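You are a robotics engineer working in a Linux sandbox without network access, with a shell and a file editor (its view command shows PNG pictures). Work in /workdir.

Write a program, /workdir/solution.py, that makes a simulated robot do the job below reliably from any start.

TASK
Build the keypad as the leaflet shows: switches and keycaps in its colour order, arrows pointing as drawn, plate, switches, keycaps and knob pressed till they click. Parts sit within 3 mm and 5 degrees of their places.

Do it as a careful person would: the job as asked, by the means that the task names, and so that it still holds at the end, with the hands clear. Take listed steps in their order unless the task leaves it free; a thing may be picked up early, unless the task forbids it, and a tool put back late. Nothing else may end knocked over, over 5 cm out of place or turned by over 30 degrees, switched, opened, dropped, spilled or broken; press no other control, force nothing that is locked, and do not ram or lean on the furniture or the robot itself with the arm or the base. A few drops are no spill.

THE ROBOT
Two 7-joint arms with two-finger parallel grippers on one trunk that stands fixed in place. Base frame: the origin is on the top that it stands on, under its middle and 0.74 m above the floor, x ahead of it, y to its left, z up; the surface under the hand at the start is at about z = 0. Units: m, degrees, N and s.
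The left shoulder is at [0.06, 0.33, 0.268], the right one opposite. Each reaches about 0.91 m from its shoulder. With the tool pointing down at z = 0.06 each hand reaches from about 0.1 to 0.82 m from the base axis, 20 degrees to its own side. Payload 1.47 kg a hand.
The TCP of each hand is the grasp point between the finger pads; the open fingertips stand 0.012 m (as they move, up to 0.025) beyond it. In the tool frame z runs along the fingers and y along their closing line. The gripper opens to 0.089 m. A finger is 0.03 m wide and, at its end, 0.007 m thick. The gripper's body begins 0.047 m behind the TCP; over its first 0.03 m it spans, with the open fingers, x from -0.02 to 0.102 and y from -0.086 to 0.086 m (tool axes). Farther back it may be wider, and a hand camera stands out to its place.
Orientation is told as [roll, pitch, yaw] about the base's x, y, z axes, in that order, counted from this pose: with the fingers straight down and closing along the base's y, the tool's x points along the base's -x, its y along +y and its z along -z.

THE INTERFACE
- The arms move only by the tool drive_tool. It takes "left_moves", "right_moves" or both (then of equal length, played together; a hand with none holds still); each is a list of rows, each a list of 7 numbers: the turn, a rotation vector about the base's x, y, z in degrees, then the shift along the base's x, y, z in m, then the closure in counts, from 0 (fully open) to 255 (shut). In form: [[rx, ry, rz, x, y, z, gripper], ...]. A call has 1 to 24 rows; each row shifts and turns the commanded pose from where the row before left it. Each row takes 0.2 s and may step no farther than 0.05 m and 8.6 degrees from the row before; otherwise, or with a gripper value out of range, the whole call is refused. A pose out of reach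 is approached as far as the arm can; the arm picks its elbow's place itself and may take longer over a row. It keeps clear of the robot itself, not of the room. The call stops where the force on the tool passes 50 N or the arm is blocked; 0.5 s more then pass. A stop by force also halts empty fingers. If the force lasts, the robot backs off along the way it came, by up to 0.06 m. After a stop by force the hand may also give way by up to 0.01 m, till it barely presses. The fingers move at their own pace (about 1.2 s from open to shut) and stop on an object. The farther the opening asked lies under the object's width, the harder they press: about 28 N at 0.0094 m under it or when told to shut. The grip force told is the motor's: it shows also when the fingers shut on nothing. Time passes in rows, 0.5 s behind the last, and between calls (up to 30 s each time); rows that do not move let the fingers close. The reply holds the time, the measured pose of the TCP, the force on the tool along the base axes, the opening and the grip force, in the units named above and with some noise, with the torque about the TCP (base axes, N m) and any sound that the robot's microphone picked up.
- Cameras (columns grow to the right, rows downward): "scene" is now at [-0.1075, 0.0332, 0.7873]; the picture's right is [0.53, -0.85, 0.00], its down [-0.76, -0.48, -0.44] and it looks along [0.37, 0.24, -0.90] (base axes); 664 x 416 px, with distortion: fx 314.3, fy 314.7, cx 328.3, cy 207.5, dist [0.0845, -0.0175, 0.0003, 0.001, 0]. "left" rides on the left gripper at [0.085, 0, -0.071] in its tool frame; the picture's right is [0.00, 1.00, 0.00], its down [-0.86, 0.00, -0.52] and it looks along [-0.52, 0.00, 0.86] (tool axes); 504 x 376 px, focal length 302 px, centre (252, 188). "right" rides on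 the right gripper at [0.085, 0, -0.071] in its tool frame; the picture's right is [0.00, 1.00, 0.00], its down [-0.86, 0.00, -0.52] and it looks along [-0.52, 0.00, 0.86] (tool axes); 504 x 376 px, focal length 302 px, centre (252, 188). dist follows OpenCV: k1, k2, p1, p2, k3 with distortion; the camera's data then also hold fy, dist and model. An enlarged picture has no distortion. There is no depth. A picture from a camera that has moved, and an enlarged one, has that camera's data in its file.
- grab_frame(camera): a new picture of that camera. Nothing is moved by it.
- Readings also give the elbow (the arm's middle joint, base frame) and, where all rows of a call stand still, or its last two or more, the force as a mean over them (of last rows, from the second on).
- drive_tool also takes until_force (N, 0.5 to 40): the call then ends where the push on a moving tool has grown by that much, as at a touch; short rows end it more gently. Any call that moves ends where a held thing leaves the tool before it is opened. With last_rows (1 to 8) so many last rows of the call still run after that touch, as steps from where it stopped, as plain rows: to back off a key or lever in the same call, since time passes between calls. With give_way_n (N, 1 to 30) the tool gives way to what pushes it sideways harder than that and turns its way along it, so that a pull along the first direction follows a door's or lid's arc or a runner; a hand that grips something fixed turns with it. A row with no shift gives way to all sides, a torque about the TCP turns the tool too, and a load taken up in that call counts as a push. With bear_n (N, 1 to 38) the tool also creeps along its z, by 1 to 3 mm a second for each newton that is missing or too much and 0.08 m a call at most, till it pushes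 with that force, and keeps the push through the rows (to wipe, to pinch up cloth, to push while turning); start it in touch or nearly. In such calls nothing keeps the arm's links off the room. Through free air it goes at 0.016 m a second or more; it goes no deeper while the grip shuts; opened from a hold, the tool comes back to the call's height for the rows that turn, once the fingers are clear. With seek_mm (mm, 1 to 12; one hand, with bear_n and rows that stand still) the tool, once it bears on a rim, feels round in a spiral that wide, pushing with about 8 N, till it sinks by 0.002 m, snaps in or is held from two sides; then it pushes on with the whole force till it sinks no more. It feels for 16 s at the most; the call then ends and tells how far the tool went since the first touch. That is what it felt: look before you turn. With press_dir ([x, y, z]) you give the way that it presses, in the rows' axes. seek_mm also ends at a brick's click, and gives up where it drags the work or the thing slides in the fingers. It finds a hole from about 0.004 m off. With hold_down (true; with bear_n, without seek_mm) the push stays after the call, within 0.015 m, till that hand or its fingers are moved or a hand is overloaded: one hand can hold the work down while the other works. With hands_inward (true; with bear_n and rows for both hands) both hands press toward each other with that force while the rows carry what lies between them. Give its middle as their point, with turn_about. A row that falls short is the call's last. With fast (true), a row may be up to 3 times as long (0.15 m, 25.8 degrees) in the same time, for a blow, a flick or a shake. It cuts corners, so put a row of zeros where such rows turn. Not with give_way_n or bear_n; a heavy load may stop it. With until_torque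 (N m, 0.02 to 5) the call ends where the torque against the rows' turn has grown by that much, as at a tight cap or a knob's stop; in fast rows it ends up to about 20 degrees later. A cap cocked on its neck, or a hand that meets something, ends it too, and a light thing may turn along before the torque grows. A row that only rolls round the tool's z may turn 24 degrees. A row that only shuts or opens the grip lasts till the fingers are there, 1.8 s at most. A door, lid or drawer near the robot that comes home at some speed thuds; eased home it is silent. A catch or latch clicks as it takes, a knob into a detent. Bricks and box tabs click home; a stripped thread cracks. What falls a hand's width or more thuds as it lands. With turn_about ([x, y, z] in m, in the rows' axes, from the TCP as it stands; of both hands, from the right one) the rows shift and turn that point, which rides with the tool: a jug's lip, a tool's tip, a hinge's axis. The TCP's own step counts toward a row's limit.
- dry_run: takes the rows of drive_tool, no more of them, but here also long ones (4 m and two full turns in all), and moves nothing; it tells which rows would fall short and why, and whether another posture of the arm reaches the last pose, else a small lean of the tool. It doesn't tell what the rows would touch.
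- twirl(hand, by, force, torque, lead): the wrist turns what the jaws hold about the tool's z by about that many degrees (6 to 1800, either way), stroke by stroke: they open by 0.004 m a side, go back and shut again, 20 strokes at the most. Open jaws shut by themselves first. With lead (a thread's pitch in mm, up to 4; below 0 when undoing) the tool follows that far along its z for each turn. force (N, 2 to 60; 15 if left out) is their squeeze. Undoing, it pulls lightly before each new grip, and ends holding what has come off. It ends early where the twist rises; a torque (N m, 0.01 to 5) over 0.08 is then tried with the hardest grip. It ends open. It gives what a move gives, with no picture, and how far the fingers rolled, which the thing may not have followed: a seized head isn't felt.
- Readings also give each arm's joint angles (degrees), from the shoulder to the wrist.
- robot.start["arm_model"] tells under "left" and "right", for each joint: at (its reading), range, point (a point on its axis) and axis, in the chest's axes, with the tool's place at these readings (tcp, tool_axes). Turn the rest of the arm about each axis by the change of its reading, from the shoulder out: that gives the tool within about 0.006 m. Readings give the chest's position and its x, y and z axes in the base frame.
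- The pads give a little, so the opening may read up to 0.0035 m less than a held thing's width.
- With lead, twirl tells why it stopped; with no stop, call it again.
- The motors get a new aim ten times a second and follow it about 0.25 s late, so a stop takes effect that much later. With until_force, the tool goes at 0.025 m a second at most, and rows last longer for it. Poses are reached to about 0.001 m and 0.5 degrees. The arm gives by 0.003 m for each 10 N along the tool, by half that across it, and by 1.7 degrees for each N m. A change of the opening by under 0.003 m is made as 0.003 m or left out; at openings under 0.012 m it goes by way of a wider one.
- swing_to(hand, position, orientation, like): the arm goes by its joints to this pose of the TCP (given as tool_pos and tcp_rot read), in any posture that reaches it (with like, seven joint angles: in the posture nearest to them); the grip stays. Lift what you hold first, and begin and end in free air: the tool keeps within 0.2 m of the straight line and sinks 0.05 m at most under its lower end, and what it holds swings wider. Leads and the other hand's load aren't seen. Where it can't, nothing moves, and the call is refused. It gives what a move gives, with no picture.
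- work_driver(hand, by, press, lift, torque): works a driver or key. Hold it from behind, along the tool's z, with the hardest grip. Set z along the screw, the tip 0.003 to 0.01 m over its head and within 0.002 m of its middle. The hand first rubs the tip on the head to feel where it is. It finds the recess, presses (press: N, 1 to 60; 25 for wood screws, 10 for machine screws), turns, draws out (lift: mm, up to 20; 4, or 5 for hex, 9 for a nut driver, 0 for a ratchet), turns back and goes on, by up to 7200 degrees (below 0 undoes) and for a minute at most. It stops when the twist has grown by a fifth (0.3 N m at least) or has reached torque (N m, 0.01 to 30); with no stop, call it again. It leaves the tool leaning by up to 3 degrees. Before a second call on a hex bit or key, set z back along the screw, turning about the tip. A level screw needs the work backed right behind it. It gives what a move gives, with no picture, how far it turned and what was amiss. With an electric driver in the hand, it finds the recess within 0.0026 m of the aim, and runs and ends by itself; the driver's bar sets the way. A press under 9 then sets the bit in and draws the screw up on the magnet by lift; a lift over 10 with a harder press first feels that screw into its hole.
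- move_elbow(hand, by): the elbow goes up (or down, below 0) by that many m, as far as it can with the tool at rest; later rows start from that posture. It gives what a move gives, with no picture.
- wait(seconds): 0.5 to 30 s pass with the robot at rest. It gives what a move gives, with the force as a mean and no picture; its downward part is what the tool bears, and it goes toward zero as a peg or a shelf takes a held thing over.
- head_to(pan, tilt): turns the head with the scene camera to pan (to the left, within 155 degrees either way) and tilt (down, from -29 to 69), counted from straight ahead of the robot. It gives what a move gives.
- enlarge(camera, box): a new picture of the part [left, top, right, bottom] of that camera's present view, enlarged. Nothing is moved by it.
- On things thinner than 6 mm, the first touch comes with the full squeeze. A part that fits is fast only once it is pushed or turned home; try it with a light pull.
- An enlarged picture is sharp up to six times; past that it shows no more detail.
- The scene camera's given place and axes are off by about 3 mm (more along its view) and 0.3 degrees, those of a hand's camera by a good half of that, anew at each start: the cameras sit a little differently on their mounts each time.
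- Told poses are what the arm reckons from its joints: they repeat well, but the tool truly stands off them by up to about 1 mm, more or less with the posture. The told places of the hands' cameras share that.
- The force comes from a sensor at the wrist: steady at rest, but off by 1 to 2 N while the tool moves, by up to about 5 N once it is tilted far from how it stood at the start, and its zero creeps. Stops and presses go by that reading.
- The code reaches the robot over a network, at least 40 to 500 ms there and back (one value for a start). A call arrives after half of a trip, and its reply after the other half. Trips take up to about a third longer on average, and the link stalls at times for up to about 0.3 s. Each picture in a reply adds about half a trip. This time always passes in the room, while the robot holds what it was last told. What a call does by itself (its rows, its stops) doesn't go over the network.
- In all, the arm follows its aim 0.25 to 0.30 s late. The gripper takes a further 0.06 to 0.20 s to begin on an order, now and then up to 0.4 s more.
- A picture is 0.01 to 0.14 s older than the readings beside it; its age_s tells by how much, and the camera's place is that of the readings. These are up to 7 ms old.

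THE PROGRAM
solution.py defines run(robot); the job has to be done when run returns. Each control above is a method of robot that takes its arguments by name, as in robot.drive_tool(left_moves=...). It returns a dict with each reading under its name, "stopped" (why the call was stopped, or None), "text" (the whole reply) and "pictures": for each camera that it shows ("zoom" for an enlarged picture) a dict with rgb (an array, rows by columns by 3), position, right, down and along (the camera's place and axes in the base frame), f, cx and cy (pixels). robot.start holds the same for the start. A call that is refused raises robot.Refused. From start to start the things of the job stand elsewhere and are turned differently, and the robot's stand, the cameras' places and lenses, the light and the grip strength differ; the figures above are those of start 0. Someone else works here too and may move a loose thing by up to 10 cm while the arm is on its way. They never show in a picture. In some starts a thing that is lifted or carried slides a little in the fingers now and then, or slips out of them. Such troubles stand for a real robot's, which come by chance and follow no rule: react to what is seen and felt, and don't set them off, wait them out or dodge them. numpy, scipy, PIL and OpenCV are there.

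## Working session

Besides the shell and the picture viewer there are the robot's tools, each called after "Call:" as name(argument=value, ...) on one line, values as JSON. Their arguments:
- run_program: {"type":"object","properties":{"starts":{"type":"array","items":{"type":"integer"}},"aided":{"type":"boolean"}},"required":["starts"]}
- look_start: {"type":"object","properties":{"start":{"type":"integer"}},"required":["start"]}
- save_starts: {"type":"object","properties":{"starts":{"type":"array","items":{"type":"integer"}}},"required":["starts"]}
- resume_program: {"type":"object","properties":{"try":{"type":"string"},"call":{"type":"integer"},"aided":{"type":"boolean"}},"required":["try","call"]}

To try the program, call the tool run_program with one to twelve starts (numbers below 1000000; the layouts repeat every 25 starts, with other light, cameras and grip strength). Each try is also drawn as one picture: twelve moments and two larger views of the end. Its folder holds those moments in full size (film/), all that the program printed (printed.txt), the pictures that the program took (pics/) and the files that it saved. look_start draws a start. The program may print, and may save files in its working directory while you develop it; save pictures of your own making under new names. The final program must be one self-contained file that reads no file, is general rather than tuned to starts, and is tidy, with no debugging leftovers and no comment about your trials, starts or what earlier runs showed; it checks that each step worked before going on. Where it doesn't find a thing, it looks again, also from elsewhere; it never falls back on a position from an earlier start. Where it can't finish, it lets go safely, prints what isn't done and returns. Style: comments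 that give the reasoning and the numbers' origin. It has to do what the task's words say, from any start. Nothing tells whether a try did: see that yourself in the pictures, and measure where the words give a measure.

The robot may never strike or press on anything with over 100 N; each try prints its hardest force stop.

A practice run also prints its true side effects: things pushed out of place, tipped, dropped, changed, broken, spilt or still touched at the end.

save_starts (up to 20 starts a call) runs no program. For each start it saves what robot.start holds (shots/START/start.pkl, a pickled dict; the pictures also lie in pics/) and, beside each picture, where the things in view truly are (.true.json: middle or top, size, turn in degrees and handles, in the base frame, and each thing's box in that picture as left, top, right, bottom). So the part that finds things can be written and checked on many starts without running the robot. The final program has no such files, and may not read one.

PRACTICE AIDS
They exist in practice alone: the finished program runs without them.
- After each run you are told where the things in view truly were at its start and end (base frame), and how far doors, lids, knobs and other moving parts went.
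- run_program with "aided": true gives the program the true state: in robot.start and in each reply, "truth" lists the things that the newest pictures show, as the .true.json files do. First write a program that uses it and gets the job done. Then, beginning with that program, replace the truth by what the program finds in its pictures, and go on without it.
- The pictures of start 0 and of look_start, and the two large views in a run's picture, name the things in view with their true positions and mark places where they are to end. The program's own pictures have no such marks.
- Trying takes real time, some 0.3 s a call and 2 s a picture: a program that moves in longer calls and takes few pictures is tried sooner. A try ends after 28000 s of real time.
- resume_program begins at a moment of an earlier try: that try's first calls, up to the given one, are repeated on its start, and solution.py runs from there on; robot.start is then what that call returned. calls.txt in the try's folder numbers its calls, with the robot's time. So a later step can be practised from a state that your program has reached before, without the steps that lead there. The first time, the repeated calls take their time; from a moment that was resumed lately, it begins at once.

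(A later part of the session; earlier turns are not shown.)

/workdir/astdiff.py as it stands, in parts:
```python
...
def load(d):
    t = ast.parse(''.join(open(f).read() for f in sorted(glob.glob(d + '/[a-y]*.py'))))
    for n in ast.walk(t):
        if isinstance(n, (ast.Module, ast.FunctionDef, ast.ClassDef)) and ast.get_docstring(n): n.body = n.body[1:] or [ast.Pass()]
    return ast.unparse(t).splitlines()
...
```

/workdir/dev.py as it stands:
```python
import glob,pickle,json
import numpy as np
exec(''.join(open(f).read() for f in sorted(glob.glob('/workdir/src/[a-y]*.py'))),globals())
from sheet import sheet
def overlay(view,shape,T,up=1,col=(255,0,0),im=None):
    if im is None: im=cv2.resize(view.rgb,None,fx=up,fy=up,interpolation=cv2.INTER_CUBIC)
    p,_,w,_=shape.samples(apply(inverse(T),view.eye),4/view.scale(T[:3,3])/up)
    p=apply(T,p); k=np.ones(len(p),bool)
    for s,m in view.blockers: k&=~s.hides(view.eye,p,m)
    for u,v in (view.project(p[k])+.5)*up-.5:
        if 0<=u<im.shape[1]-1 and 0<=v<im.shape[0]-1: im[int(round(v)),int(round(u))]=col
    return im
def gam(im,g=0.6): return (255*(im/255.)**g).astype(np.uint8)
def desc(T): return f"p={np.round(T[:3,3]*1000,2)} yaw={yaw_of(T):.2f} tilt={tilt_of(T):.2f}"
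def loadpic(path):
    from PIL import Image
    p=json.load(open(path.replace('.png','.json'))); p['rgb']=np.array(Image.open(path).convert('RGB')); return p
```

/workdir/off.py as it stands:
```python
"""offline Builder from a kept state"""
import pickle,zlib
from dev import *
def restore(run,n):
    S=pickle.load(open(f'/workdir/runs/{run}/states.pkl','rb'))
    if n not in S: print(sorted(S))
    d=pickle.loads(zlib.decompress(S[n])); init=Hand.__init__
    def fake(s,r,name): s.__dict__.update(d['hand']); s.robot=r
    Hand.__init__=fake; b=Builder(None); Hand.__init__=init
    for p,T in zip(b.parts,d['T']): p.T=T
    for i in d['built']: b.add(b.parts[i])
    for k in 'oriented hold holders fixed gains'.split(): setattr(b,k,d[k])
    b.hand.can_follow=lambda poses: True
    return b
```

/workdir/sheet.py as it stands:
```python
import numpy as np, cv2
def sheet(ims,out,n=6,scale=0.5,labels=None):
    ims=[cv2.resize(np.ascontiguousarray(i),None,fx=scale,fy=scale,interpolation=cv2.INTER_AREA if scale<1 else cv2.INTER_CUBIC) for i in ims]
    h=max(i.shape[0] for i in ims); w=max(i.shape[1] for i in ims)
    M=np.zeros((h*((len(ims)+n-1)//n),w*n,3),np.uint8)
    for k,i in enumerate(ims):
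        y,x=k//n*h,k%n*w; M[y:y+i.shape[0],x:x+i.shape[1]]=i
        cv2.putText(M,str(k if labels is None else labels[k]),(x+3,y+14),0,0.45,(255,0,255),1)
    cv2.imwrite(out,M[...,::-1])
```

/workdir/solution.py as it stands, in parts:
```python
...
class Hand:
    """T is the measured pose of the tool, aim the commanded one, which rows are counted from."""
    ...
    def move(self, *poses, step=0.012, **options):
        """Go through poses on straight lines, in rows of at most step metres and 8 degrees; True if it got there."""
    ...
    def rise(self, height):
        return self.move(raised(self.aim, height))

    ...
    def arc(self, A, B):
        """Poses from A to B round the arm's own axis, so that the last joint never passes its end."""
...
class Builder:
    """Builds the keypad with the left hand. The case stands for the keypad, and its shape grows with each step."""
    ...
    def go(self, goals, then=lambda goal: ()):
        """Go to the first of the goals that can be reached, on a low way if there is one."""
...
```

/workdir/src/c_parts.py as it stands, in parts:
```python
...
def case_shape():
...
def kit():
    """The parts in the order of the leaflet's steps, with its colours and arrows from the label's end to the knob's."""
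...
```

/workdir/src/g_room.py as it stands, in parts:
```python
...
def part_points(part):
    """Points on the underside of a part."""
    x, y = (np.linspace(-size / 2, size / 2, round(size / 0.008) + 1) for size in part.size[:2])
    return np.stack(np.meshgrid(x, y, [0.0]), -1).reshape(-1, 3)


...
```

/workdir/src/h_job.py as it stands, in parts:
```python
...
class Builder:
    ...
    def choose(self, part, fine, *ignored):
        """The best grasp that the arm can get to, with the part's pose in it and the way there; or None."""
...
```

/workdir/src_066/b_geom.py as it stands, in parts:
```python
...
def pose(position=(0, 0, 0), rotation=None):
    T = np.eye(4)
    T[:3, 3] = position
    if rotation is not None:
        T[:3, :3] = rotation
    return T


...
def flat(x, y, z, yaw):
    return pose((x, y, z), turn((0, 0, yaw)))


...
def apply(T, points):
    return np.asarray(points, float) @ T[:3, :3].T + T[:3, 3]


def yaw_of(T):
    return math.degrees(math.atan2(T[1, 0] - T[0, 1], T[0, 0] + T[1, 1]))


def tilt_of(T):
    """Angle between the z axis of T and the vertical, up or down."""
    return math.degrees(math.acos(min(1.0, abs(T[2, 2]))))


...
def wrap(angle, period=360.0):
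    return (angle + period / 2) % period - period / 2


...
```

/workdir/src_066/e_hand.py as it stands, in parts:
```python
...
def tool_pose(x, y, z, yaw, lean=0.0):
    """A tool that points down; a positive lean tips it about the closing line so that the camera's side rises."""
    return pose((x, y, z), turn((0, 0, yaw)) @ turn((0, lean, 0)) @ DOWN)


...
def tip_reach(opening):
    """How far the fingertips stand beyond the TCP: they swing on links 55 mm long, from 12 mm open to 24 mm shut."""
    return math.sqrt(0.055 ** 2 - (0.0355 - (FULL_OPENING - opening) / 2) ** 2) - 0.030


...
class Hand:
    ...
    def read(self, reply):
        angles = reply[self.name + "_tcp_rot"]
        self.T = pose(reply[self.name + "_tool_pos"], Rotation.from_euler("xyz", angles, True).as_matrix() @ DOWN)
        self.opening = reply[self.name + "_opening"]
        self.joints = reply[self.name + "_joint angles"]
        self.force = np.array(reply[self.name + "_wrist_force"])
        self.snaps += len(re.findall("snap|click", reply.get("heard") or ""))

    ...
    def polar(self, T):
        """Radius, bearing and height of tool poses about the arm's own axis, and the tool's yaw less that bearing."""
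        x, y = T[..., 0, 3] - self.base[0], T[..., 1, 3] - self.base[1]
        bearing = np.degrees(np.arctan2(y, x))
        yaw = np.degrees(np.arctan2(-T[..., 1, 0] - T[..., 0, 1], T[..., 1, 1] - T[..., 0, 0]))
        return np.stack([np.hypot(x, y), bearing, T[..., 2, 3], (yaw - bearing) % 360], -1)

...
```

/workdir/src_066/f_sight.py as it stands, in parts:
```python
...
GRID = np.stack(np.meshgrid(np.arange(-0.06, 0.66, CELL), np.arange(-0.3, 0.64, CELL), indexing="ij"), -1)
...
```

View /workdir/v.png

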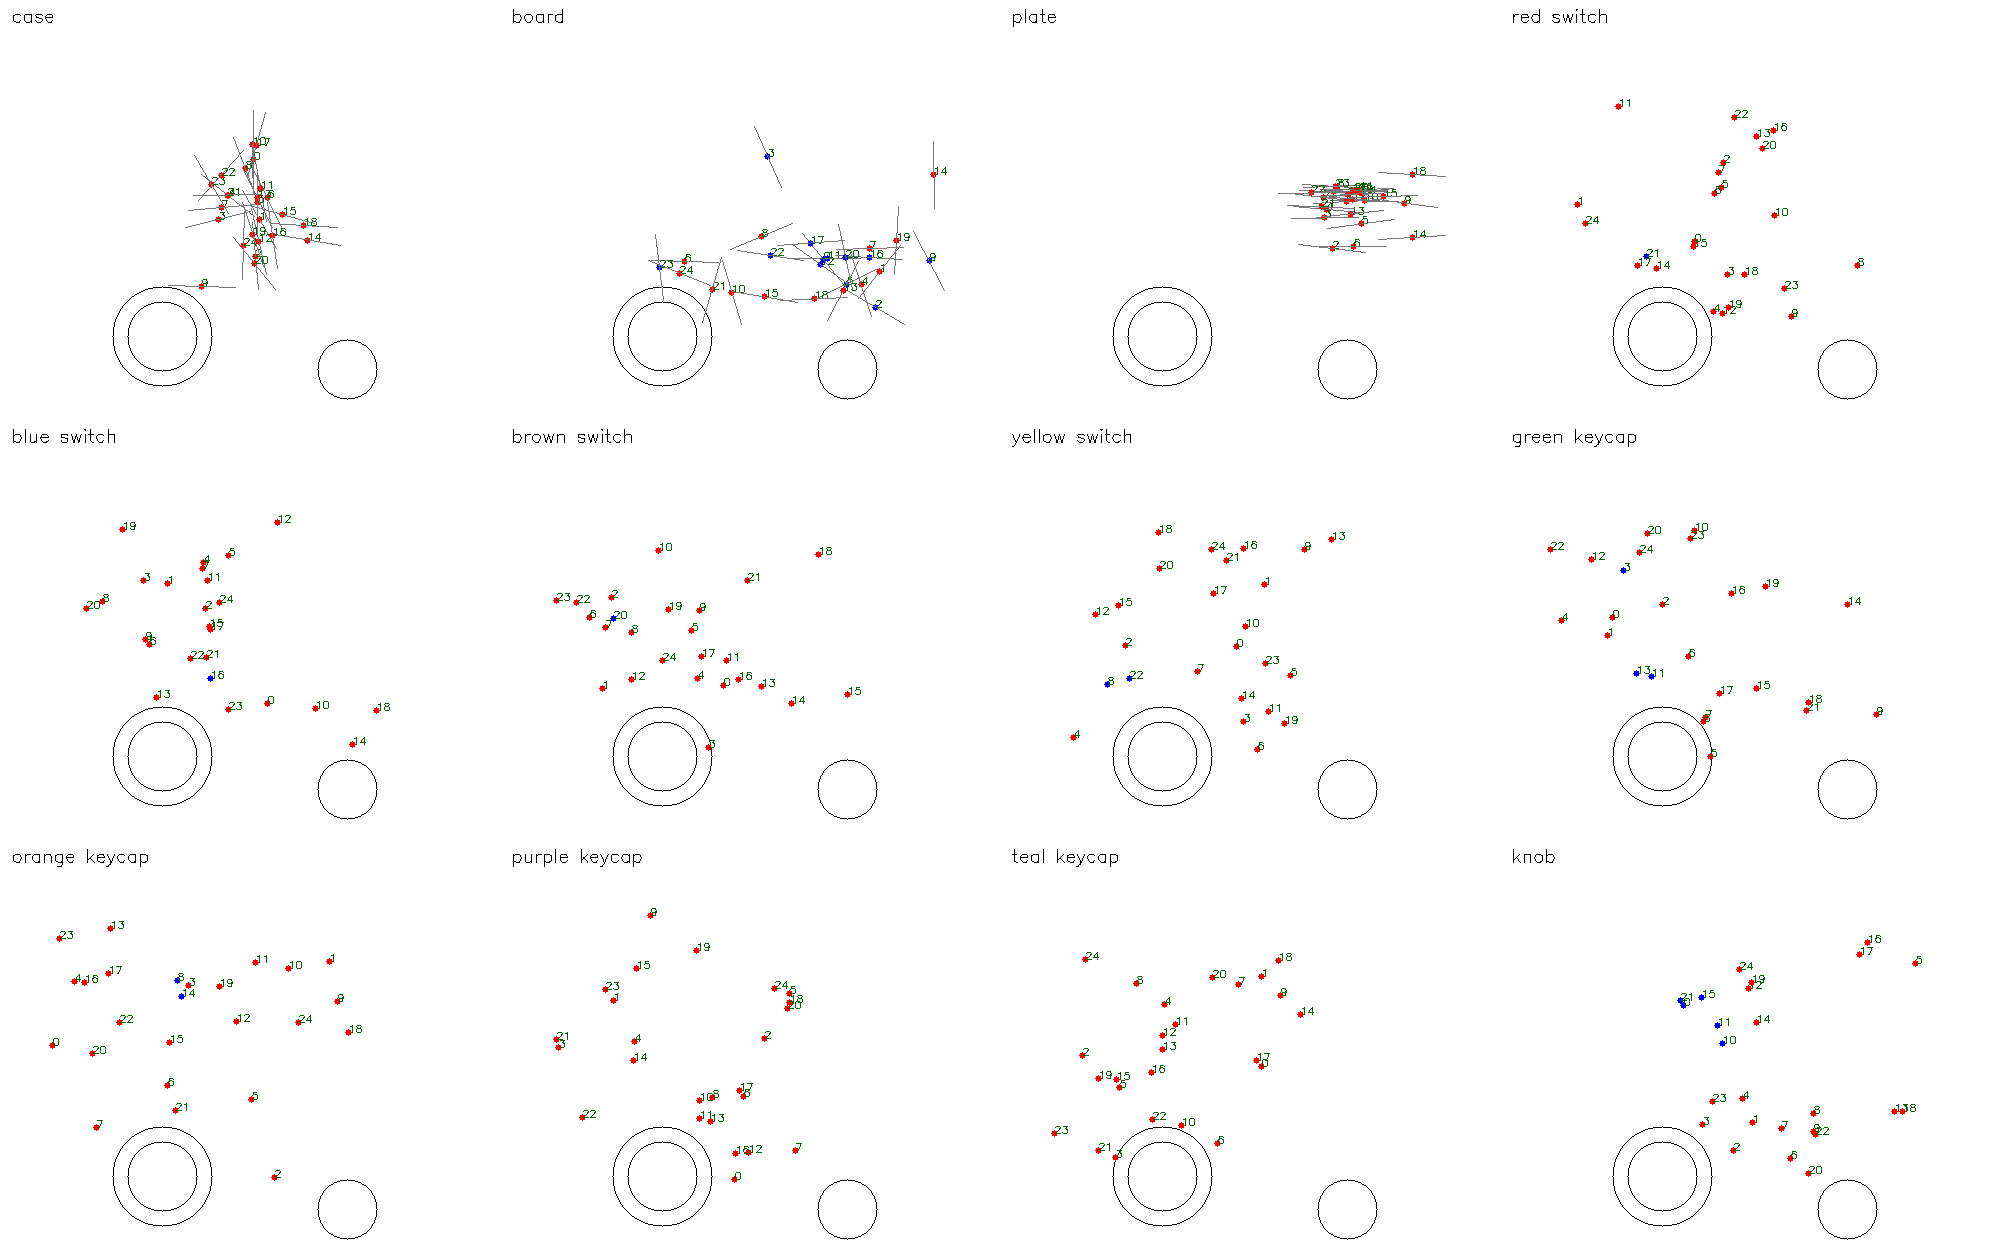

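```bash
cd /workdir && nproc && cat > mc.py <<'EOF'
import sys,pickle,zlib,re
from multiprocessing import Pool
import numpy as np
from dev import *
import off
L=pickle.load(open('layouts.pkl','rb'))
def make():
    n,d,k,*_=L[20]; b=off.restore(d.split('/')[1],k)
    b.built=[]; b.keypad.shape=case_shape()
    for p in b.parts: p.T=None
    h=np.zeros(GRID.shape[:2],np.float32); base=b.hand.base
    for centre, radius, top in ((base, 0.063, 0.009), (base, 0.059, 0.02), (base, 0.048, 0.2), ((0, 0), 0.055, 0.2)):
        h[np.linalg.norm(GRID - centre, axis=-1) < radius] = top
    b.fixed=h; b.holders=h*0
    b.hand.aim=b.hand.T=tool_pose(.3,.2,.2,90); b.hand.opening=.03
    def ok(poses):
        P=np.array(poses); t=b.hand.polar(P@pose((0,0,tip_reach(.025))))
        return bool(np.all((t[:,0]>=float(sys.argv[3]))|(t[:,2]>.25)))
    b.hand.can_follow=ok
    return b
def one(seed):
    rng=np.random.default_rng(seed); b=make(); p=b.parts[int(sys.argv[1])]
    while True:
        if p.small:
            r=rng.uniform(.072,.1); a=np.radians(rng.uniform(-100,70)); xy=b.hand.base+r*np.array([np.cos(a),np.sin(a)])
        else: xy=np.array([rng.uniform(.1,.22),rng.uniform(.18,.38)])
        p.T=flat(*xy,0,rng.uniform(0,360))
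        near=np.linalg.norm(apply(p.T,part_points(p))[:,:2]-b.hand.base,axis=1).min()
        if .066<near<.11: break
    c=b.choose(p,())
    r=np.linalg.norm(xy-b.hand.base); rel=wrap(yaw_of(p.T)-np.degrees(np.arctan2(*(xy-b.hand.base)[::-1])),p.symmetry)
    return round(r*1000),round(near*1000),round(rel),(round(c[0].cost,1),c[0].tow) if c else None
if __name__=='__main__':
    R=sorted(Pool(4).map(one,range(int(sys.argv[2]))),key=lambda x:x[:3])
    print(kit()[int(sys.argv[1])].name,'none:',[x[:3] for x in R if not x[3]],'of',len(R))
    print('costly:',[(*x[:3],x[3][0]) for x in R if x[3] and x[3][0]>20][:30])
EOF
time python3 mc.py 3 80 0.092; time python3 mc.py 7 80 0.092; time python3 mc.py 11 60 0.092
```

```text
2
red switch none: [(77, 69, -6), (77, 69, -2), (78, 67, 41), (78, 67, 43), (78, 68, -26), (79, 68, -30), (79, 70, -18), (79, 70, 14), (79, 71, -5), (79, 71, 7), (80, 70, -25), (81, 70, -43), (81, 70, 38), (81, 71, -32), (81, 71, -27), (81, 71, 25), (81, 74, -1), (82, 71, -40), (82, 72, 30), (82, 74, 8), (83, 74, -11), (83, 75, 3), (83, 75, 4), (84, 73, 41), (84, 73, 41), (84, 74, -30), (84, 75, -7), (86, 75, -43), (86, 75, -35), (86, 76, 18), (86, 78, -6), (88, 77, -38), (88, 77, -29), (88, 78, -30), (88, 79, 15), (88, 80, 2), (88, 81, 2), (90, 80, -21), (90, 80, 32), (90, 82, 10), (91, 80, -37), (91, 81, 37), (91, 83, -5), (93, 82, -41)] of 80
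costly: []
green keycap none: [(77, 67, 178), (77, 68, -6), (78, 66, 154), (79, 66, 60), (79, 68, -76), (79, 68, -18), (79, 69, 7), (79, 70, 85), (80, 68, 65), (81, 68, 38), (81, 68, 47), (81, 69, -122), (81, 69, -27), (81, 69, 115), (81, 72, -1), (82, 69, 140), (82, 70, -150), (82, 72, 98), (83, 73, 79), (83, 74, -176), (83, 74, 93), (84, 71, 41), (84, 71, 131), (84, 72, -30), (84, 74, -97), (86, 73, -43), (86, 73, 145), (86, 74, -162), (86, 74, 57), (86, 76, -10), (86, 76, 84), (87, 78, 175), (88, 76, -120), (88, 76, -38), (88, 76, 61), (88, 77, -111), (88, 77, -75), (88, 79, 2), (90, 78, -58), (91, 78, -37), (91, 79, -148), (91, 82, 85), (92, 80, -39), (92, 81, 12), (92, 83, 90), (93, 80, 139)] of 80
costly: []
knob none: [(77, 67, -6), (77, 67, -2), (79, 67, 12), (79, 69, 7), (79, 70, -5), (80, 67, 5), (81, 67, 8), (81, 68, -13), (81, 68, -2), (81, 68, 3), (81, 72, -1), (82, 69, -10), (82, 72, 8), (83, 72, -11), (83, 73, 4), (84, 70, 11), (84, 71, 0), (86, 72, -13), (86, 73, -3), (86, 76, -6), (87, 77, -5), (88, 75, 0), (88, 75, 1), (88, 76, 9), (88, 77, -15), (89, 78, 9), (90, 77, 2), (90, 79, 10), (91, 78, -7), (91, 81, -5)] of 60
costly: []
real	0m17.296s
user	0m32.681s
sys	0m0.927s

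real	0m16.327s
user	0m31.190s
sys	0m0.828s

real	0m36.981s
user	1m11.751s
sys	0m0.875s
```

```bash
cd /workdir && cat mk.sh && cat > ex/foot.py <<'EOF'


# ===== experiment: virtual parts near the foot, real dry_run =====
def _run(robot):
    right = Hand(robot, "right")
    right.rise(0.04)
    right.move(*right.arc(right.aim, tool_pose(0.3, -0.5, 0.34, right.polar(right.T)[3] - 35)), step=0.04)
    b = Builder(robot); hand = b.hand
    h = np.zeros(GRID.shape[:2], np.float32); base = hand.base
    for centre, radius, top in ((base, 0.063, 0.009), (base, 0.059, 0.02), (base, 0.048, 0.2), ((0, 0), 0.055, 0.2)):
        h[np.linalg.norm(GRID - centre, axis=-1) < radius] = top
    b.fixed = h
    b.go([tool_pose(.3, .22, .14, 150)])
    asked = []
    cf = hand.can_follow
    def can_follow(poses):
        ok = cf(poses); asked.append((poses[-1], ok)); return ok
    hand.can_follow = can_follow
    out = []
    rng = np.random.default_rng(1)
    for i in range(60):
        p = b.parts[(3, 7, 11)[i % 3]]
        for q in b.parts: q.T = None
        while True:
            r = rng.uniform(.076, .094); a = np.radians(rng.uniform(-100, 70)); xy = base + r * np.array([np.cos(a), np.sin(a)])
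            p.T = flat(*xy, 0, rng.uniform(0, 360))
            if np.linalg.norm(apply(p.T, part_points(p))[:, :2] - base, axis=1).min() > .066: break
        n = len(asked); c = b.choose(p, ())
        out.append((p.name, r, np.degrees(a), p.T, c and (tuple(c[0]), c[1]), asked[n:]))
        P('CASE', p.name, round(r * 1000), round(np.degrees(a)), 'OK' if c else 'NONE', len(asked) - n)
    pickle.dump(out, open('foot.pkl', 'wb'))
EOF
./mk.sh ex/foot.py && cp solution.py /tmp/x.py && cp runs/068_start112/solution.py final_068.py && md5sum final_068.py
```

```text
#!/bin/bash
cd /workdir
if [ "$1" = final ]; then cat src/[a-y]*.py > solution.py; else cat src/[a-y]*.py ex/harness.py $1 > solution.py; fi
python3 -m py_compile solution.py && wc -l solution.py
2168 solution.py
b9058394a33ab1155d553f7b753aef9b  final_068.py
```

Call:
run_program(starts=[20], aided=true)

```text
start 20: the program ran to its end; ended at 117 s after 195 calls; force stops 0; side effects: none; picture: runs/069_start20/film.png
truly, at the start (base frame, m): keypad case middle [0.189, 0.167, 0.01], turned -141.0 degrees; keypad board middle [0.198, 0.004, 0.019], turned 13.0 degrees; switch plate middle [0.32, -0.01, 0.017], turned -90.0 degrees; red key switch middle [0.394, 0.153, 0.008], turned 25.0 degrees; blue key switch middle [0.323, 0.466, 0.008], turned 64.0 degrees; yellow key switch middle [0.395, 0.335, 0.014], turned -156.0 degrees; green keycap middle [0.458, 0.356, 0.006], turned -177.0 degrees; purple keycap middle [0.358, 0.109, 0.006], turned 156.0 degrees; teal keycap middle [0.415, 0.242, 0.006], turned -11.0 degrees; volume knob middle [0.064, 0.07, 0.008], turned -95.0 degrees; leaflet middle [0.599, 0.17, 0.133], turned -90.0 degrees; plate holder middle [0.32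, -0.01, 0.007], turned -90.0 degrees; phone case pack middle [0.798, -0.034, 0.248], turned -90.0 degrees; switch holder middle [0.32, 0.337, 0.003], turned -90.0 degrees; scrap tray middle [0.36, -0.19, 0.013], turned -90.0 degrees; earphone pack middle [0.787, -0.187, 0.248], turned -90.0 degrees
truly, at the end (base frame, m): keypad case middle [0.189, 0.167, 0.01], turned -141.0 degrees; keypad board middle [0.198, 0.004, 0.019], turned 13.0 degrees; switch plate middle [0.32, -0.01, 0.017], turned -90.0 degrees; red key switch middle [0.394, 0.153, 0.008], turned 25.0 degrees; blue key switch middle [0.323, 0.466, 0.008], turned 64.0 degrees; brown key switch middle [0.303, 0.424, 0.007], turned 26.0 degrees; yellow key switch middle [0.395, 0.335, 0.014], turned -156.0 degrees; green keycap middle [0.458, 0.356, 0.006], turned -177.0 degrees; orange keycap middle [0.279, 0.455, 0.006], turned -49.0 degrees; purple keycap middle [0.358, 0.109, 0.006], turned 156.0 degrees; teal keycap middle [0.415, 0.242, 0.006], turned -11.0 degrees; volume knob middle [0.064, 0.07, 0.008], turned -95.0 degrees; switch holder middle [0.32, 0.337, 0.003], turned -90.0 degrees; plate holder middle [0.32, -0.01, 0.007], turned -90.0 degrees; leaflet middle [0.599, 0.17, 0.133], turned -90.0 degrees; clear dome middle [0.395, -0.503, 0.026], turned -90.0 degrees
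```

```bash
cd /workdir && cat > foot1.py <<'EOF'
import sys
from dev import *
R=pickle.load(open(f'runs/{sys.argv[1]}/foot.pkl','rb'))
base=np.array([.06,.33])
def d(T,w=.016):
    tip=apply(T,[0,0,tip_reach(w)]); rad=(tip[:2]-base); r=np.linalg.norm(rad); 
    yaw=np.degrees(np.arctan2(-T[1,0]-T[0,1],T[1,1]-T[0,0])); tw=(yaw-np.degrees(np.arctan2(rad[1],rad[0])))%360
    return f'r{r*1000:.0f} z{tip[2]*1000:.0f} tilt{tilt_of(T):.0f} tw{tw:.0f}'
for name,r,a,T,c,asked in sorted(R,key=lambda x:x[1]):
    print(name[:6],round(r*1000),round(a),'OK' if c else 'NONE',len(asked), '|', d(asked[-1][0]) if c else '', '| refused:', sorted(set(d(G) for G,ok in asked if not ok))[:3])
EOF
python3 foot1.py 069_start20; grep DRY runs/069_start20/log.txt | sed 's/.*(row/(row/' | sed 's/[0-9.]\+/N/g' | sort | uniq -c | sort -rn | head
```

```text
red sw 76 28 OK 13 | r76 z6 tilt27 tw194 | refused: ['r74 z9 tilt27 tw181', 'r76 z6 tilt27 tw166', 'r77 z7 tilt23 tw181']
red sw 77 -10 OK 4 | r75 z9 tilt27 tw175 | refused: ['r77 z7 tilt23 tw176']
red sw 77 -56 OK 1 | r78 z7 tilt23 tw179 | refused: []
knob 78 -65 OK 1 | r79 z9 tilt27 tw183 | refused: []
red sw 79 39 OK 1 | r77 z9 tilt27 tw192 | refused: []
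red sw 79 -36 OK 1 | r77 z9 tilt27 tw178 | refused: []
red sw 79 -33 OK 1 | r77 z9 tilt27 tw179 | refused: []
knob 79 -86 OK 1 | r80 z9 tilt27 tw184 | refused: []
green  80 68 OK 1 | r77 z8 tilt27 tw177 | refused: []
red sw 80 -55 OK 1 | r80 z7 tilt23 tw174 | refused: []
red sw 80 9 NONE 30 |  | refused: ['r77 z7 tilt27 tw162', 'r78 z9 tilt27 tw176', 'r78 z9 tilt27 tw191']
green  80 31 OK 4 | r78 z8 tilt27 tw185 | refused: ['r78 z8 tilt27 tw176']
green  81 -99 OK 1 | r79 z8 tilt27 tw179 | refused: []
red sw 81 -73 OK 1 | r79 z9 tilt27 tw180 | refused: []
green  81 -18 OK 4 | r79 z8 tilt27 tw175 | refused: ['r79 z8 tilt27 tw191']
red sw 82 -33 OK 7 | r79 z9 tilt27 tw176 | refused: ['r79 z8 tilt23 tw192', 'r79 z9 tilt27 tw192']
red sw 82 -47 OK 1 | r82 z7 tilt23 tw164 | refused: []
green  82 34 OK 10 | r80 z8 tilt27 tw193 | refused: ['r77 z8 tilt27 tw180', 'r80 z8 tilt23 tw165', 'r80 z8 tilt27 tw165']
green  82 -8 OK 4 | r80 z8 tilt27 tw183 | refused: ['r80 z8 tilt27 tw168']
knob 82 9 OK 4 | r80 z9 tilt27 tw188 | refused: ['r80 z9 tilt27 tw173']
green  83 -24 OK 1 | r80 z8 tilt27 tw171 | refused: []
red sw 83 -14 OK 1 | r81 z9 tilt27 tw186 | refused: []
knob 84 13 OK 1 | r77 z8 tilt27 tw181 | refused: []
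knob 84 -77 OK 1 | r90 z6 tilt27 tw178 | refused: []
green  85 -64 OK 4 | r79 z8 tilt27 tw187 | refused: ['r83 z8 tilt27 tw202']
green  85 65 OK 1 | r83 z8 tilt27 tw203 | refused: []
knob 85 33 OK 1 | r91 z6 tilt27 tw164 | refused: []
knob 85 -13 OK 1 | r91 z6 tilt27 tw165 | refused: []
red sw 85 62 OK 1 | r91 z5 tilt23 tw171 | refused: []
green  85 -80 OK 4 | r80 z8 tilt27 tw187 | refused: ['r83 z8 tilt27 tw200']
red sw 87 43 OK 4 | r92 z5 tilt23 tw202 | refused: ['r91 z5 tilt23 tw216']
green  87 -56 OK 1 | r81 z8 tilt27 tw178 | refused: []
knob 87 37 OK 1 | r90 z7 tilt23 tw175 | refused: []
knob 87 18 OK 1 | r90 z7 tilt23 tw170 | refused: []
red sw 88 -15 OK 22 | r91 z6 tilt27 tw161 | refused: ['r90 z5 tilt23 tw222', 'r91 z5 tilt23 tw149', 'r91 z5 tilt23 tw207']
green  88 -70 OK 4 | r92 z6 tilt23 tw197 | refused: ['r91 z6 tilt23 tw211']
green  89 -78 OK 4 | r92 z6 tilt23 tw198 | refused: ['r91 z6 tilt23 tw212']
knob 89 42 OK 1 | r92 z7 tilt23 tw179 | refused: []
knob 89 11 OK 1 | r92 z7 tilt23 tw174 | refused: []
knob 89 -25 OK 1 | r90 z9 tilt27 tw175 | refused: []
knob 90 1 OK 1 | r90 z9 tilt27 tw164 | refused: []
red sw 90 -11 OK 4 | r90 z7 tilt23 tw169 | refused: ['r90 z7 tilt23 tw154']
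knob 90 4 OK 4 | r91 z9 tilt27 tw176 | refused: ['r90 z9 tilt27 tw161']
green  90 -67 OK 1 | r91 z7 tilt27 tw176 | refused: []
red sw 91 51 OK 1 | r91 z7 tilt23 tw187 | refused: []
knob 91 -30 OK 1 | r91 z9 tilt27 tw168 | refused: []
knob 91 -89 OK 1 | r91 z9 tilt27 tw191 | refused: []
green  91 -34 OK 10 | r92 z7 tilt27 tw190 | refused: ['r90 z10 tilt36 tw76', 'r91 z6 tilt23 tw205', 'r92 z7 tilt27 tw204']
knob 91 -79 OK 1 | r92 z9 tilt27 tw193 | refused: []
red sw 92 49 OK 1 | r92 z7 tilt23 tw211 | refused: []
red sw 92 7 OK 1 | r92 z7 tilt23 tw194 | refused: []
knob 92 -28 OK 1 | r93 z9 tilt27 tw165 | refused: []
red sw 92 -97 OK 1 | r90 z9 tilt27 tw207 | refused: []
green  93 -47 OK 4 | r91 z8 tilt27 tw184 | refused: ['r91 z8 tilt27 tw200']
knob 93 23 OK 1 | r91 z9 tilt27 tw171 | refused: []
green  93 -74 OK 1 | r91 z8 tilt27 tw158 | refused: []
green  93 -32 OK 4 | r91 z8 tilt27 tw152 | refused: ['r92 z8 tilt27 tw137']
green  93 32 OK 3 | r91 z8 tilt27 tw163 | refused: ['r91 z8 tilt27 tw163']
knob 94 -59 OK 1 | r91 z9 tilt27 tw181 | refused: []
green  94 -55 OK 1 | r92 z8 tilt27 tw181 | refused: []
     65 (row N: the arm would meet the robot's body; short by N m and N degrees; no clear posture reaches the last pose from here)
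     11 (row N: the arm would meet the robot's body; short by N m and N degrees; no clear posture reaches the last pose from here; it does with the tool turned by [-N, -N, N] degrees abou
      8 (row N: the arm would meet the robot's body; short by N m and N degrees; no clear posture reaches the last pose from here; it does with the tool turned by [-N, N, N] degrees about
      5 (row N: the arm would meet the robot's body; short by N m and N degrees; no clear posture reaches the last pose from here; it does with the tool turned by [N, N, -N] degrees about
      5 (row N: the arm would meet the robot's body; short by N m and N degrees; no clear posture reaches the last pose from here; it does with the tool turned by [-N, N, N] degrees abou
      4 (row N: the arm would meet the robot's body; short by N m and N degrees; no clear posture reaches the last pose from here; it does with the tool turned by [N, -N, -N] degrees abou
      4 (row N: the arm would meet the robot's body; short by N m and N degrees; no clear posture reaches the last pose from here; it does with the tool turned by [N, -N, -N] degrees abo
      4 (row N: the arm would meet the robot's body; short by N m and N degrees; no clear posture reaches the last pose from here; it does with the tool turned by [N, -N, -N] degrees ab
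      4 (row N: the arm would meet the robot's body; short by N m and N degrees; no clear posture reaches the last pose from here; it does with the tool turned by [-N, N, N] degrees about 
      4 (row N: the arm would meet the robot's body; short by N m and N degrees; no clear posture reaches the last pose from here; it does with the tool turned by [-N, -N, N] degrees about
```

```bash
cd /workdir && python3 - <<'EOF'
s=open('ex/foot.py').read()
a=s.index("    for i in range(60):"); 
s=s[:a]+'''    for i in range(110):
        mode = 'board' if i < 40 else 'case' if i < 65 else 'mast' if i < 90 else 'bmast'
        p = b.parts[dict(board=1, case=0, mast=(3, 7, 11)[i % 3], bmast=1)[mode]]
        for q in b.parts: q.T = None
        while True:
            if mode in ('board', 'case'): xy = np.array([rng.uniform(.11, .2), rng.uniform(.2, .38)]); c0 = base; lim = (.066, .095)
            elif mode == 'mast': xy = np.array([rng.uniform(.05, .12), rng.uniform(-.1, .1)]); c0 = np.zeros(2); lim = (.058, .085)
            else: xy = np.array([rng.uniform(.1, .16), rng.uniform(-.1, .1)]); c0 = np.zeros(2); lim = (.058, .085)
            p.T = flat(*xy, 0, rng.uniform(0, 360))
            if lim[0] < np.linalg.norm(apply(p.T, part_points(p))[:, :2] - c0, axis=1).min() < lim[1]: break
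        n = len(asked); c = b.choose(p, ())
        r = np.linalg.norm(xy - c0); a = np.arctan2(*(xy - c0)[::-1])
        out.append((p.name, r, np.degrees(a), p.T, c and (tuple(c[0]), c[1]), asked[n:]))
        P('CASE', mode, p.name, round(r * 1000), round(np.degrees(a)), 'rel', round(wrap(yaw_of(p.T) - np.degrees(a))), f'OK c={c[0].cost:.0f} tow={c[0].tow}' if c else 'NONE', len(asked) - n)
    pickle.dump(out, open('foot.pkl', 'wb'))
'''
open('ex/foot2.py','w').write(s)
EOF
./mk.sh ex/foot2.py
```

```text
2172 solution.py
```

Call:
run_program(starts=[20], aided=true)

```text
start 20: the program ran to its end; ended at 193 s after 222 calls; force stops 0; side effects: none; picture: runs/070_start20/film.png
truly, at the start (base frame, m): keypad case middle [0.189, 0.167, 0.01], turned -141.0 degrees; keypad board middle [0.198, 0.004, 0.019], turned 13.0 degrees; switch plate middle [0.32, -0.01, 0.017], turned -90.0 degrees; red key switch middle [0.394, 0.153, 0.008], turned 25.0 degrees; blue key switch middle [0.323, 0.466, 0.008], turned 64.0 degrees; yellow key switch middle [0.395, 0.335, 0.014], turned -156.0 degrees; green keycap middle [0.458, 0.356, 0.006], turned -177.0 degrees; purple keycap middle [0.358, 0.109, 0.006], turned 156.0 degrees; teal keycap middle [0.415, 0.242, 0.006], turned -11.0 degrees; volume knob middle [0.064, 0.07, 0.008], turned -95.0 degrees; leaflet middle [0.599, 0.17, 0.133], turned -90.0 degrees; plate holder middle [0.32, -0.01, 0.007], turned -90.0 degrees; phone case pack middle [0.798, -0.034, 0.248], turned -90.0 degrees; switch holder middle [0.32, 0.337, 0.003], turned -90.0 degrees; scrap tray middle [0.36, -0.19, 0.013], turned -90.0 degrees; earphone pack middle [0.787, -0.187, 0.248], turned -90.0 degrees
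truly, at the end (base frame, m): keypad case middle [0.189, 0.167, 0.01], turned -141.0 degrees; keypad board middle [0.198, 0.004, 0.019], turned 13.0 degrees; switch plate middle [0.32, -0.01, 0.017], turned -90.0 degrees; red key switch middle [0.394, 0.153, 0.008], turned 25.0 degrees; blue key switch middle [0.323, 0.466, 0.008], turned 64.0 degrees; brown key switch middle [0.303, 0.424, 0.007], turned 26.0 degrees; yellow key switch middle [0.395, 0.335, 0.014], turned -156.0 degrees; green keycap middle [0.458, 0.356, 0.006], turned -177.0 degrees; orange keycap middle [0.279, 0.455, 0.006], turned -49.0 degrees; purple keycap middle [0.358, 0.109, 0.006], turned 156.0 degrees; teal keycap middle [0.415, 0.242, 0.006], turned -11.0 degrees; volume knob middle [0.064, 0.07, 0.008], turned -95.0 degrees; switch holder middle [0.32, 0.337, 0.003], turned -90.0 degrees; plate holder middle [0.32, -0.01, 0.007], turned -90.0 degrees; leaflet middle [0.599, 0.17, 0.133], turned -90.0 degrees; clear dome middle [0.395, -0.503, 0.026], turned -90.0 degrees
```

```bash
cd /workdir && grep CASE runs/070_start20/log.txt | cut -c15- | sed 's/CASE //' | sort -k1,1 -k3,3n | awk '{printf "%s | ", $0} NR%3==0{print ""}'
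```

```text
bmast board 103 -2 rel 69 OK c=7 tow=0 1 | bmast board 104 15 rel 68 OK c=7 tow=0 1 | bmast board 106 -13 rel -124 OK c=9 tow=0 1 | 
bmast board 108 -4 rel -53 OK c=7 tow=0 1 | bmast board 110 19 rel -47 OK c=7 tow=0 1 | bmast board 116 -28 rel -132 OK c=8 tow=0 1 | 
bmast board 118 14 rel 176 OK c=10 tow=0 1 | bmast board 120 -3 rel 1 OK c=7 tow=0 1 | bmast board 122 -8 rel 141 OK c=8 tow=0 1 | 
bmast board 125 2 rel 134 OK c=8 tow=0 1 | bmast board 128 23 rel 35 OK c=7 tow=0 1 | bmast board 129 -1 rel -11 OK c=7 tow=0 1 | 
bmast board 129 -26 rel 2 OK c=7 tow=0 1 | bmast board 129 9 rel 26 OK c=7 tow=0 1 | bmast board 132 6 rel -148 OK c=8 tow=0 1 | 
bmast board 135 4 rel 148 OK c=8 tow=0 1 | bmast board 135 42 rel -171 OK c=8 tow=0 1 | bmast board 137 41 rel 34 OK c=8 tow=0 1 | 
bmast board 138 -5 rel 27 OK c=7 tow=0 1 | bmast board 139 34 rel -6 OK c=7 tow=0 1 | board board 87 -22 rel 92 OK c=11 tow=0 4 | 
board board 89 -47 rel 81 OK c=10 tow=0 1 | board board 95 -44 rel -120 OK c=14 tow=0 1 | board board 96 7 rel 99 OK c=10 tow=0 2 | 
board board 103 -22 rel -67 OK c=9 tow=0 1 | board board 105 12 rel -110 OK c=10 tow=0 1 | board board 105 25 rel 77 OK c=10 tow=0 1 | 
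board board 107 -43 rel -109 OK c=10 tow=0 1 | board board 109 -29 rel -123 OK c=11 tow=0 1 | board board 109 -56 rel -102 OK c=10 tow=0 1 | 
board board 110 -3 rel 62 OK c=9 tow=0 1 | board board 110 -52 rel -130 OK c=12 tow=0 1 | board board 110 -61 rel -56 OK c=9 tow=0 1 | 
board board 112 -61 rel 130 OK c=11 tow=0 1 | board board 114 10 rel 119 OK c=10 tow=0 4 | board board 119 -20 rel 47 OK c=9 tow=0 1 | 
board board 123 5 rel -36 OK c=9 tow=0 1 | board board 125 -16 rel -124 OK c=10 tow=0 1 | board board 126 -53 rel 43 OK c=9 tow=0 1 | 
board board 128 1 rel -144 OK c=10 tow=0 1 | board board 128 13 rel -136 OK c=10 tow=0 1 | board board 128 16 rel -137 OK c=10 tow=0 1 | 
board board 129 -66 rel 53 OK c=9 tow=0 1 | board board 131 12 rel 158 OK c=11 tow=0 4 | board board 132 17 rel -9 OK c=8 tow=0 1 | 
board board 133 -39 rel -19 OK c=8 tow=0 1 | board board 133 -39 rel 134 OK c=10 tow=0 1 | board board 133 -60 rel 8 OK c=8 tow=0 1 | 
board board 133 -65 rel 141 OK c=10 tow=0 1 | board board 135 -8 rel 50 OK c=8 tow=0 1 | board board 136 -39 rel -177 OK c=10 tow=0 1 | 
board board 136 -56 rel -37 OK c=8 tow=0 1 | board board 136 -6 rel -144 OK c=10 tow=0 1 | board board 137 -24 rel -138 OK c=10 tow=0 1 | 
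board board 137 0 rel -165 OK c=10 tow=0 1 | board board 139 -25 rel 16 OK c=8 tow=0 1 | board board 139 -49 rel -166 OK c=10 tow=0 1 | 
board board 140 -51 rel 38 OK c=8 tow=0 1 | board board 143 -45 rel 28 OK c=8 tow=0 1 | board board 149 -41 rel -176 OK c=10 tow=0 1 | 
case case 94 -25 rel 90 NONE 18 | case case 94 18 rel -78 NONE 12 | case case 104 -15 rel 62 OK c=19 tow=0.04 13 | 
case case 107 -22 rel 97 OK c=20 tow=-0.04 4 | case case 110 -40 rel -61 OK c=11 tow=0 4 | case case 114 -43 rel -57 OK c=11 tow=0 4 | 
case case 114 0 rel -70 OK c=19 tow=0.04 10 | case case 119 -42 rel -83 OK c=19 tow=0.04 10 | case case 119 -46 rel 85 OK c=20 tow=0.04 7 | 
case case 120 -40 rel -112 OK c=19 tow=-0.04 16 | case case 122 21 rel -106 OK c=11 tow=0 4 | case case 123 -20 rel -56 OK c=11 tow=0 1 | 
case case 126 -32 rel 109 OK c=11 tow=0 4 | case case 132 -20 rel 119 OK c=11 tow=0 1 | case case 132 16 rel -39 OK c=10 tow=0 1 | 
case case 134 -29 rel 61 OK c=10 tow=0 1 | case case 134 14 rel -49 OK c=10 tow=0 1 | case case 136 -33 rel -142 OK c=10 tow=0 1 | 
case case 136 12 rel 37 OK c=10 tow=0 1 | case case 136 7 rel -14 OK c=10 tow=0 1 | case case 139 -32 rel 162 OK c=9 tow=0 1 | 
case case 143 -60 rel -23 OK c=9 tow=0 1 | case case 146 17 rel 13 OK c=9 tow=0 1 | case case 150 -22 rel 130 OK c=10 tow=0 1 | 
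case case 154 -32 rel 27 OK c=9 tow=0 1 | mast green keycap 71 25 rel 71 OK c=10 tow=0 1 | mast green keycap 75 45 rel 41 OK c=16 tow=0 1 | 
mast green keycap 83 -51 rel 154 OK c=11 tow=0 4 | mast green keycap 85 12 rel -52 OK c=11 tow=0 1 | mast green keycap 87 33 rel 100 OK c=10 tow=0 1 | 
mast green keycap 90 25 rel -74 OK c=9 tow=0 1 | mast green keycap 91 16 rel -166 OK c=9 tow=0 1 | mast green keycap 94 20 rel 22 OK c=9 tow=0 1 | 
mast red switch 66 -13 rel -88 OK c=11 tow=0 1 | mast red switch 71 -5 rel -129 OK c=16 tow=0 1 | mast red switch 80 -32 rel -61 OK c=11 tow=0 1 | 
mast red switch 82 -26 rel -48 OK c=12 tow=0 1 | mast red switch 90 -54 rel -16 OK c=8 tow=0 1 | mast red switch 91 -53 rel -37 OK c=9 tow=0 1 | 
mast red switch 91 24 rel 98 OK c=9 tow=0 1 | mast red switch 93 53 rel -101 OK c=8 tow=0 1 | mast knob 74 -18 rel 78 OK c=10 tow=0 1 | 
mast knob 74 -28 rel 73 OK c=10 tow=0 1 | mast knob 74 39 rel 84 OK c=10 tow=0 1 | mast knob 75 12 rel -13 OK c=10 tow=0 1 | 
mast knob 78 -23 rel 92 OK c=9 tow=0 1 | mast knob 84 31 rel -19 OK c=9 tow=0 1 | mast knob 88 29 rel -117 OK c=9 tow=0 1 | 
mast knob 93 33 rel -162 OK c=8 tow=0 1 | mast knob 95 -56 rel -117 OK c=8 tow=0 1 | 
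```

```bash
cd /workdir && ./mk.sh final && md5sum solution.py final_068.py; ls runs | tail -5
```

```text
2007 solution.py
b9058394a33ab1155d553f7b753aef9b  solution.py
b9058394a33ab1155d553f7b753aef9b  final_068.py
068_start121
068_start122
068_start123
069_start20
070_start20
```

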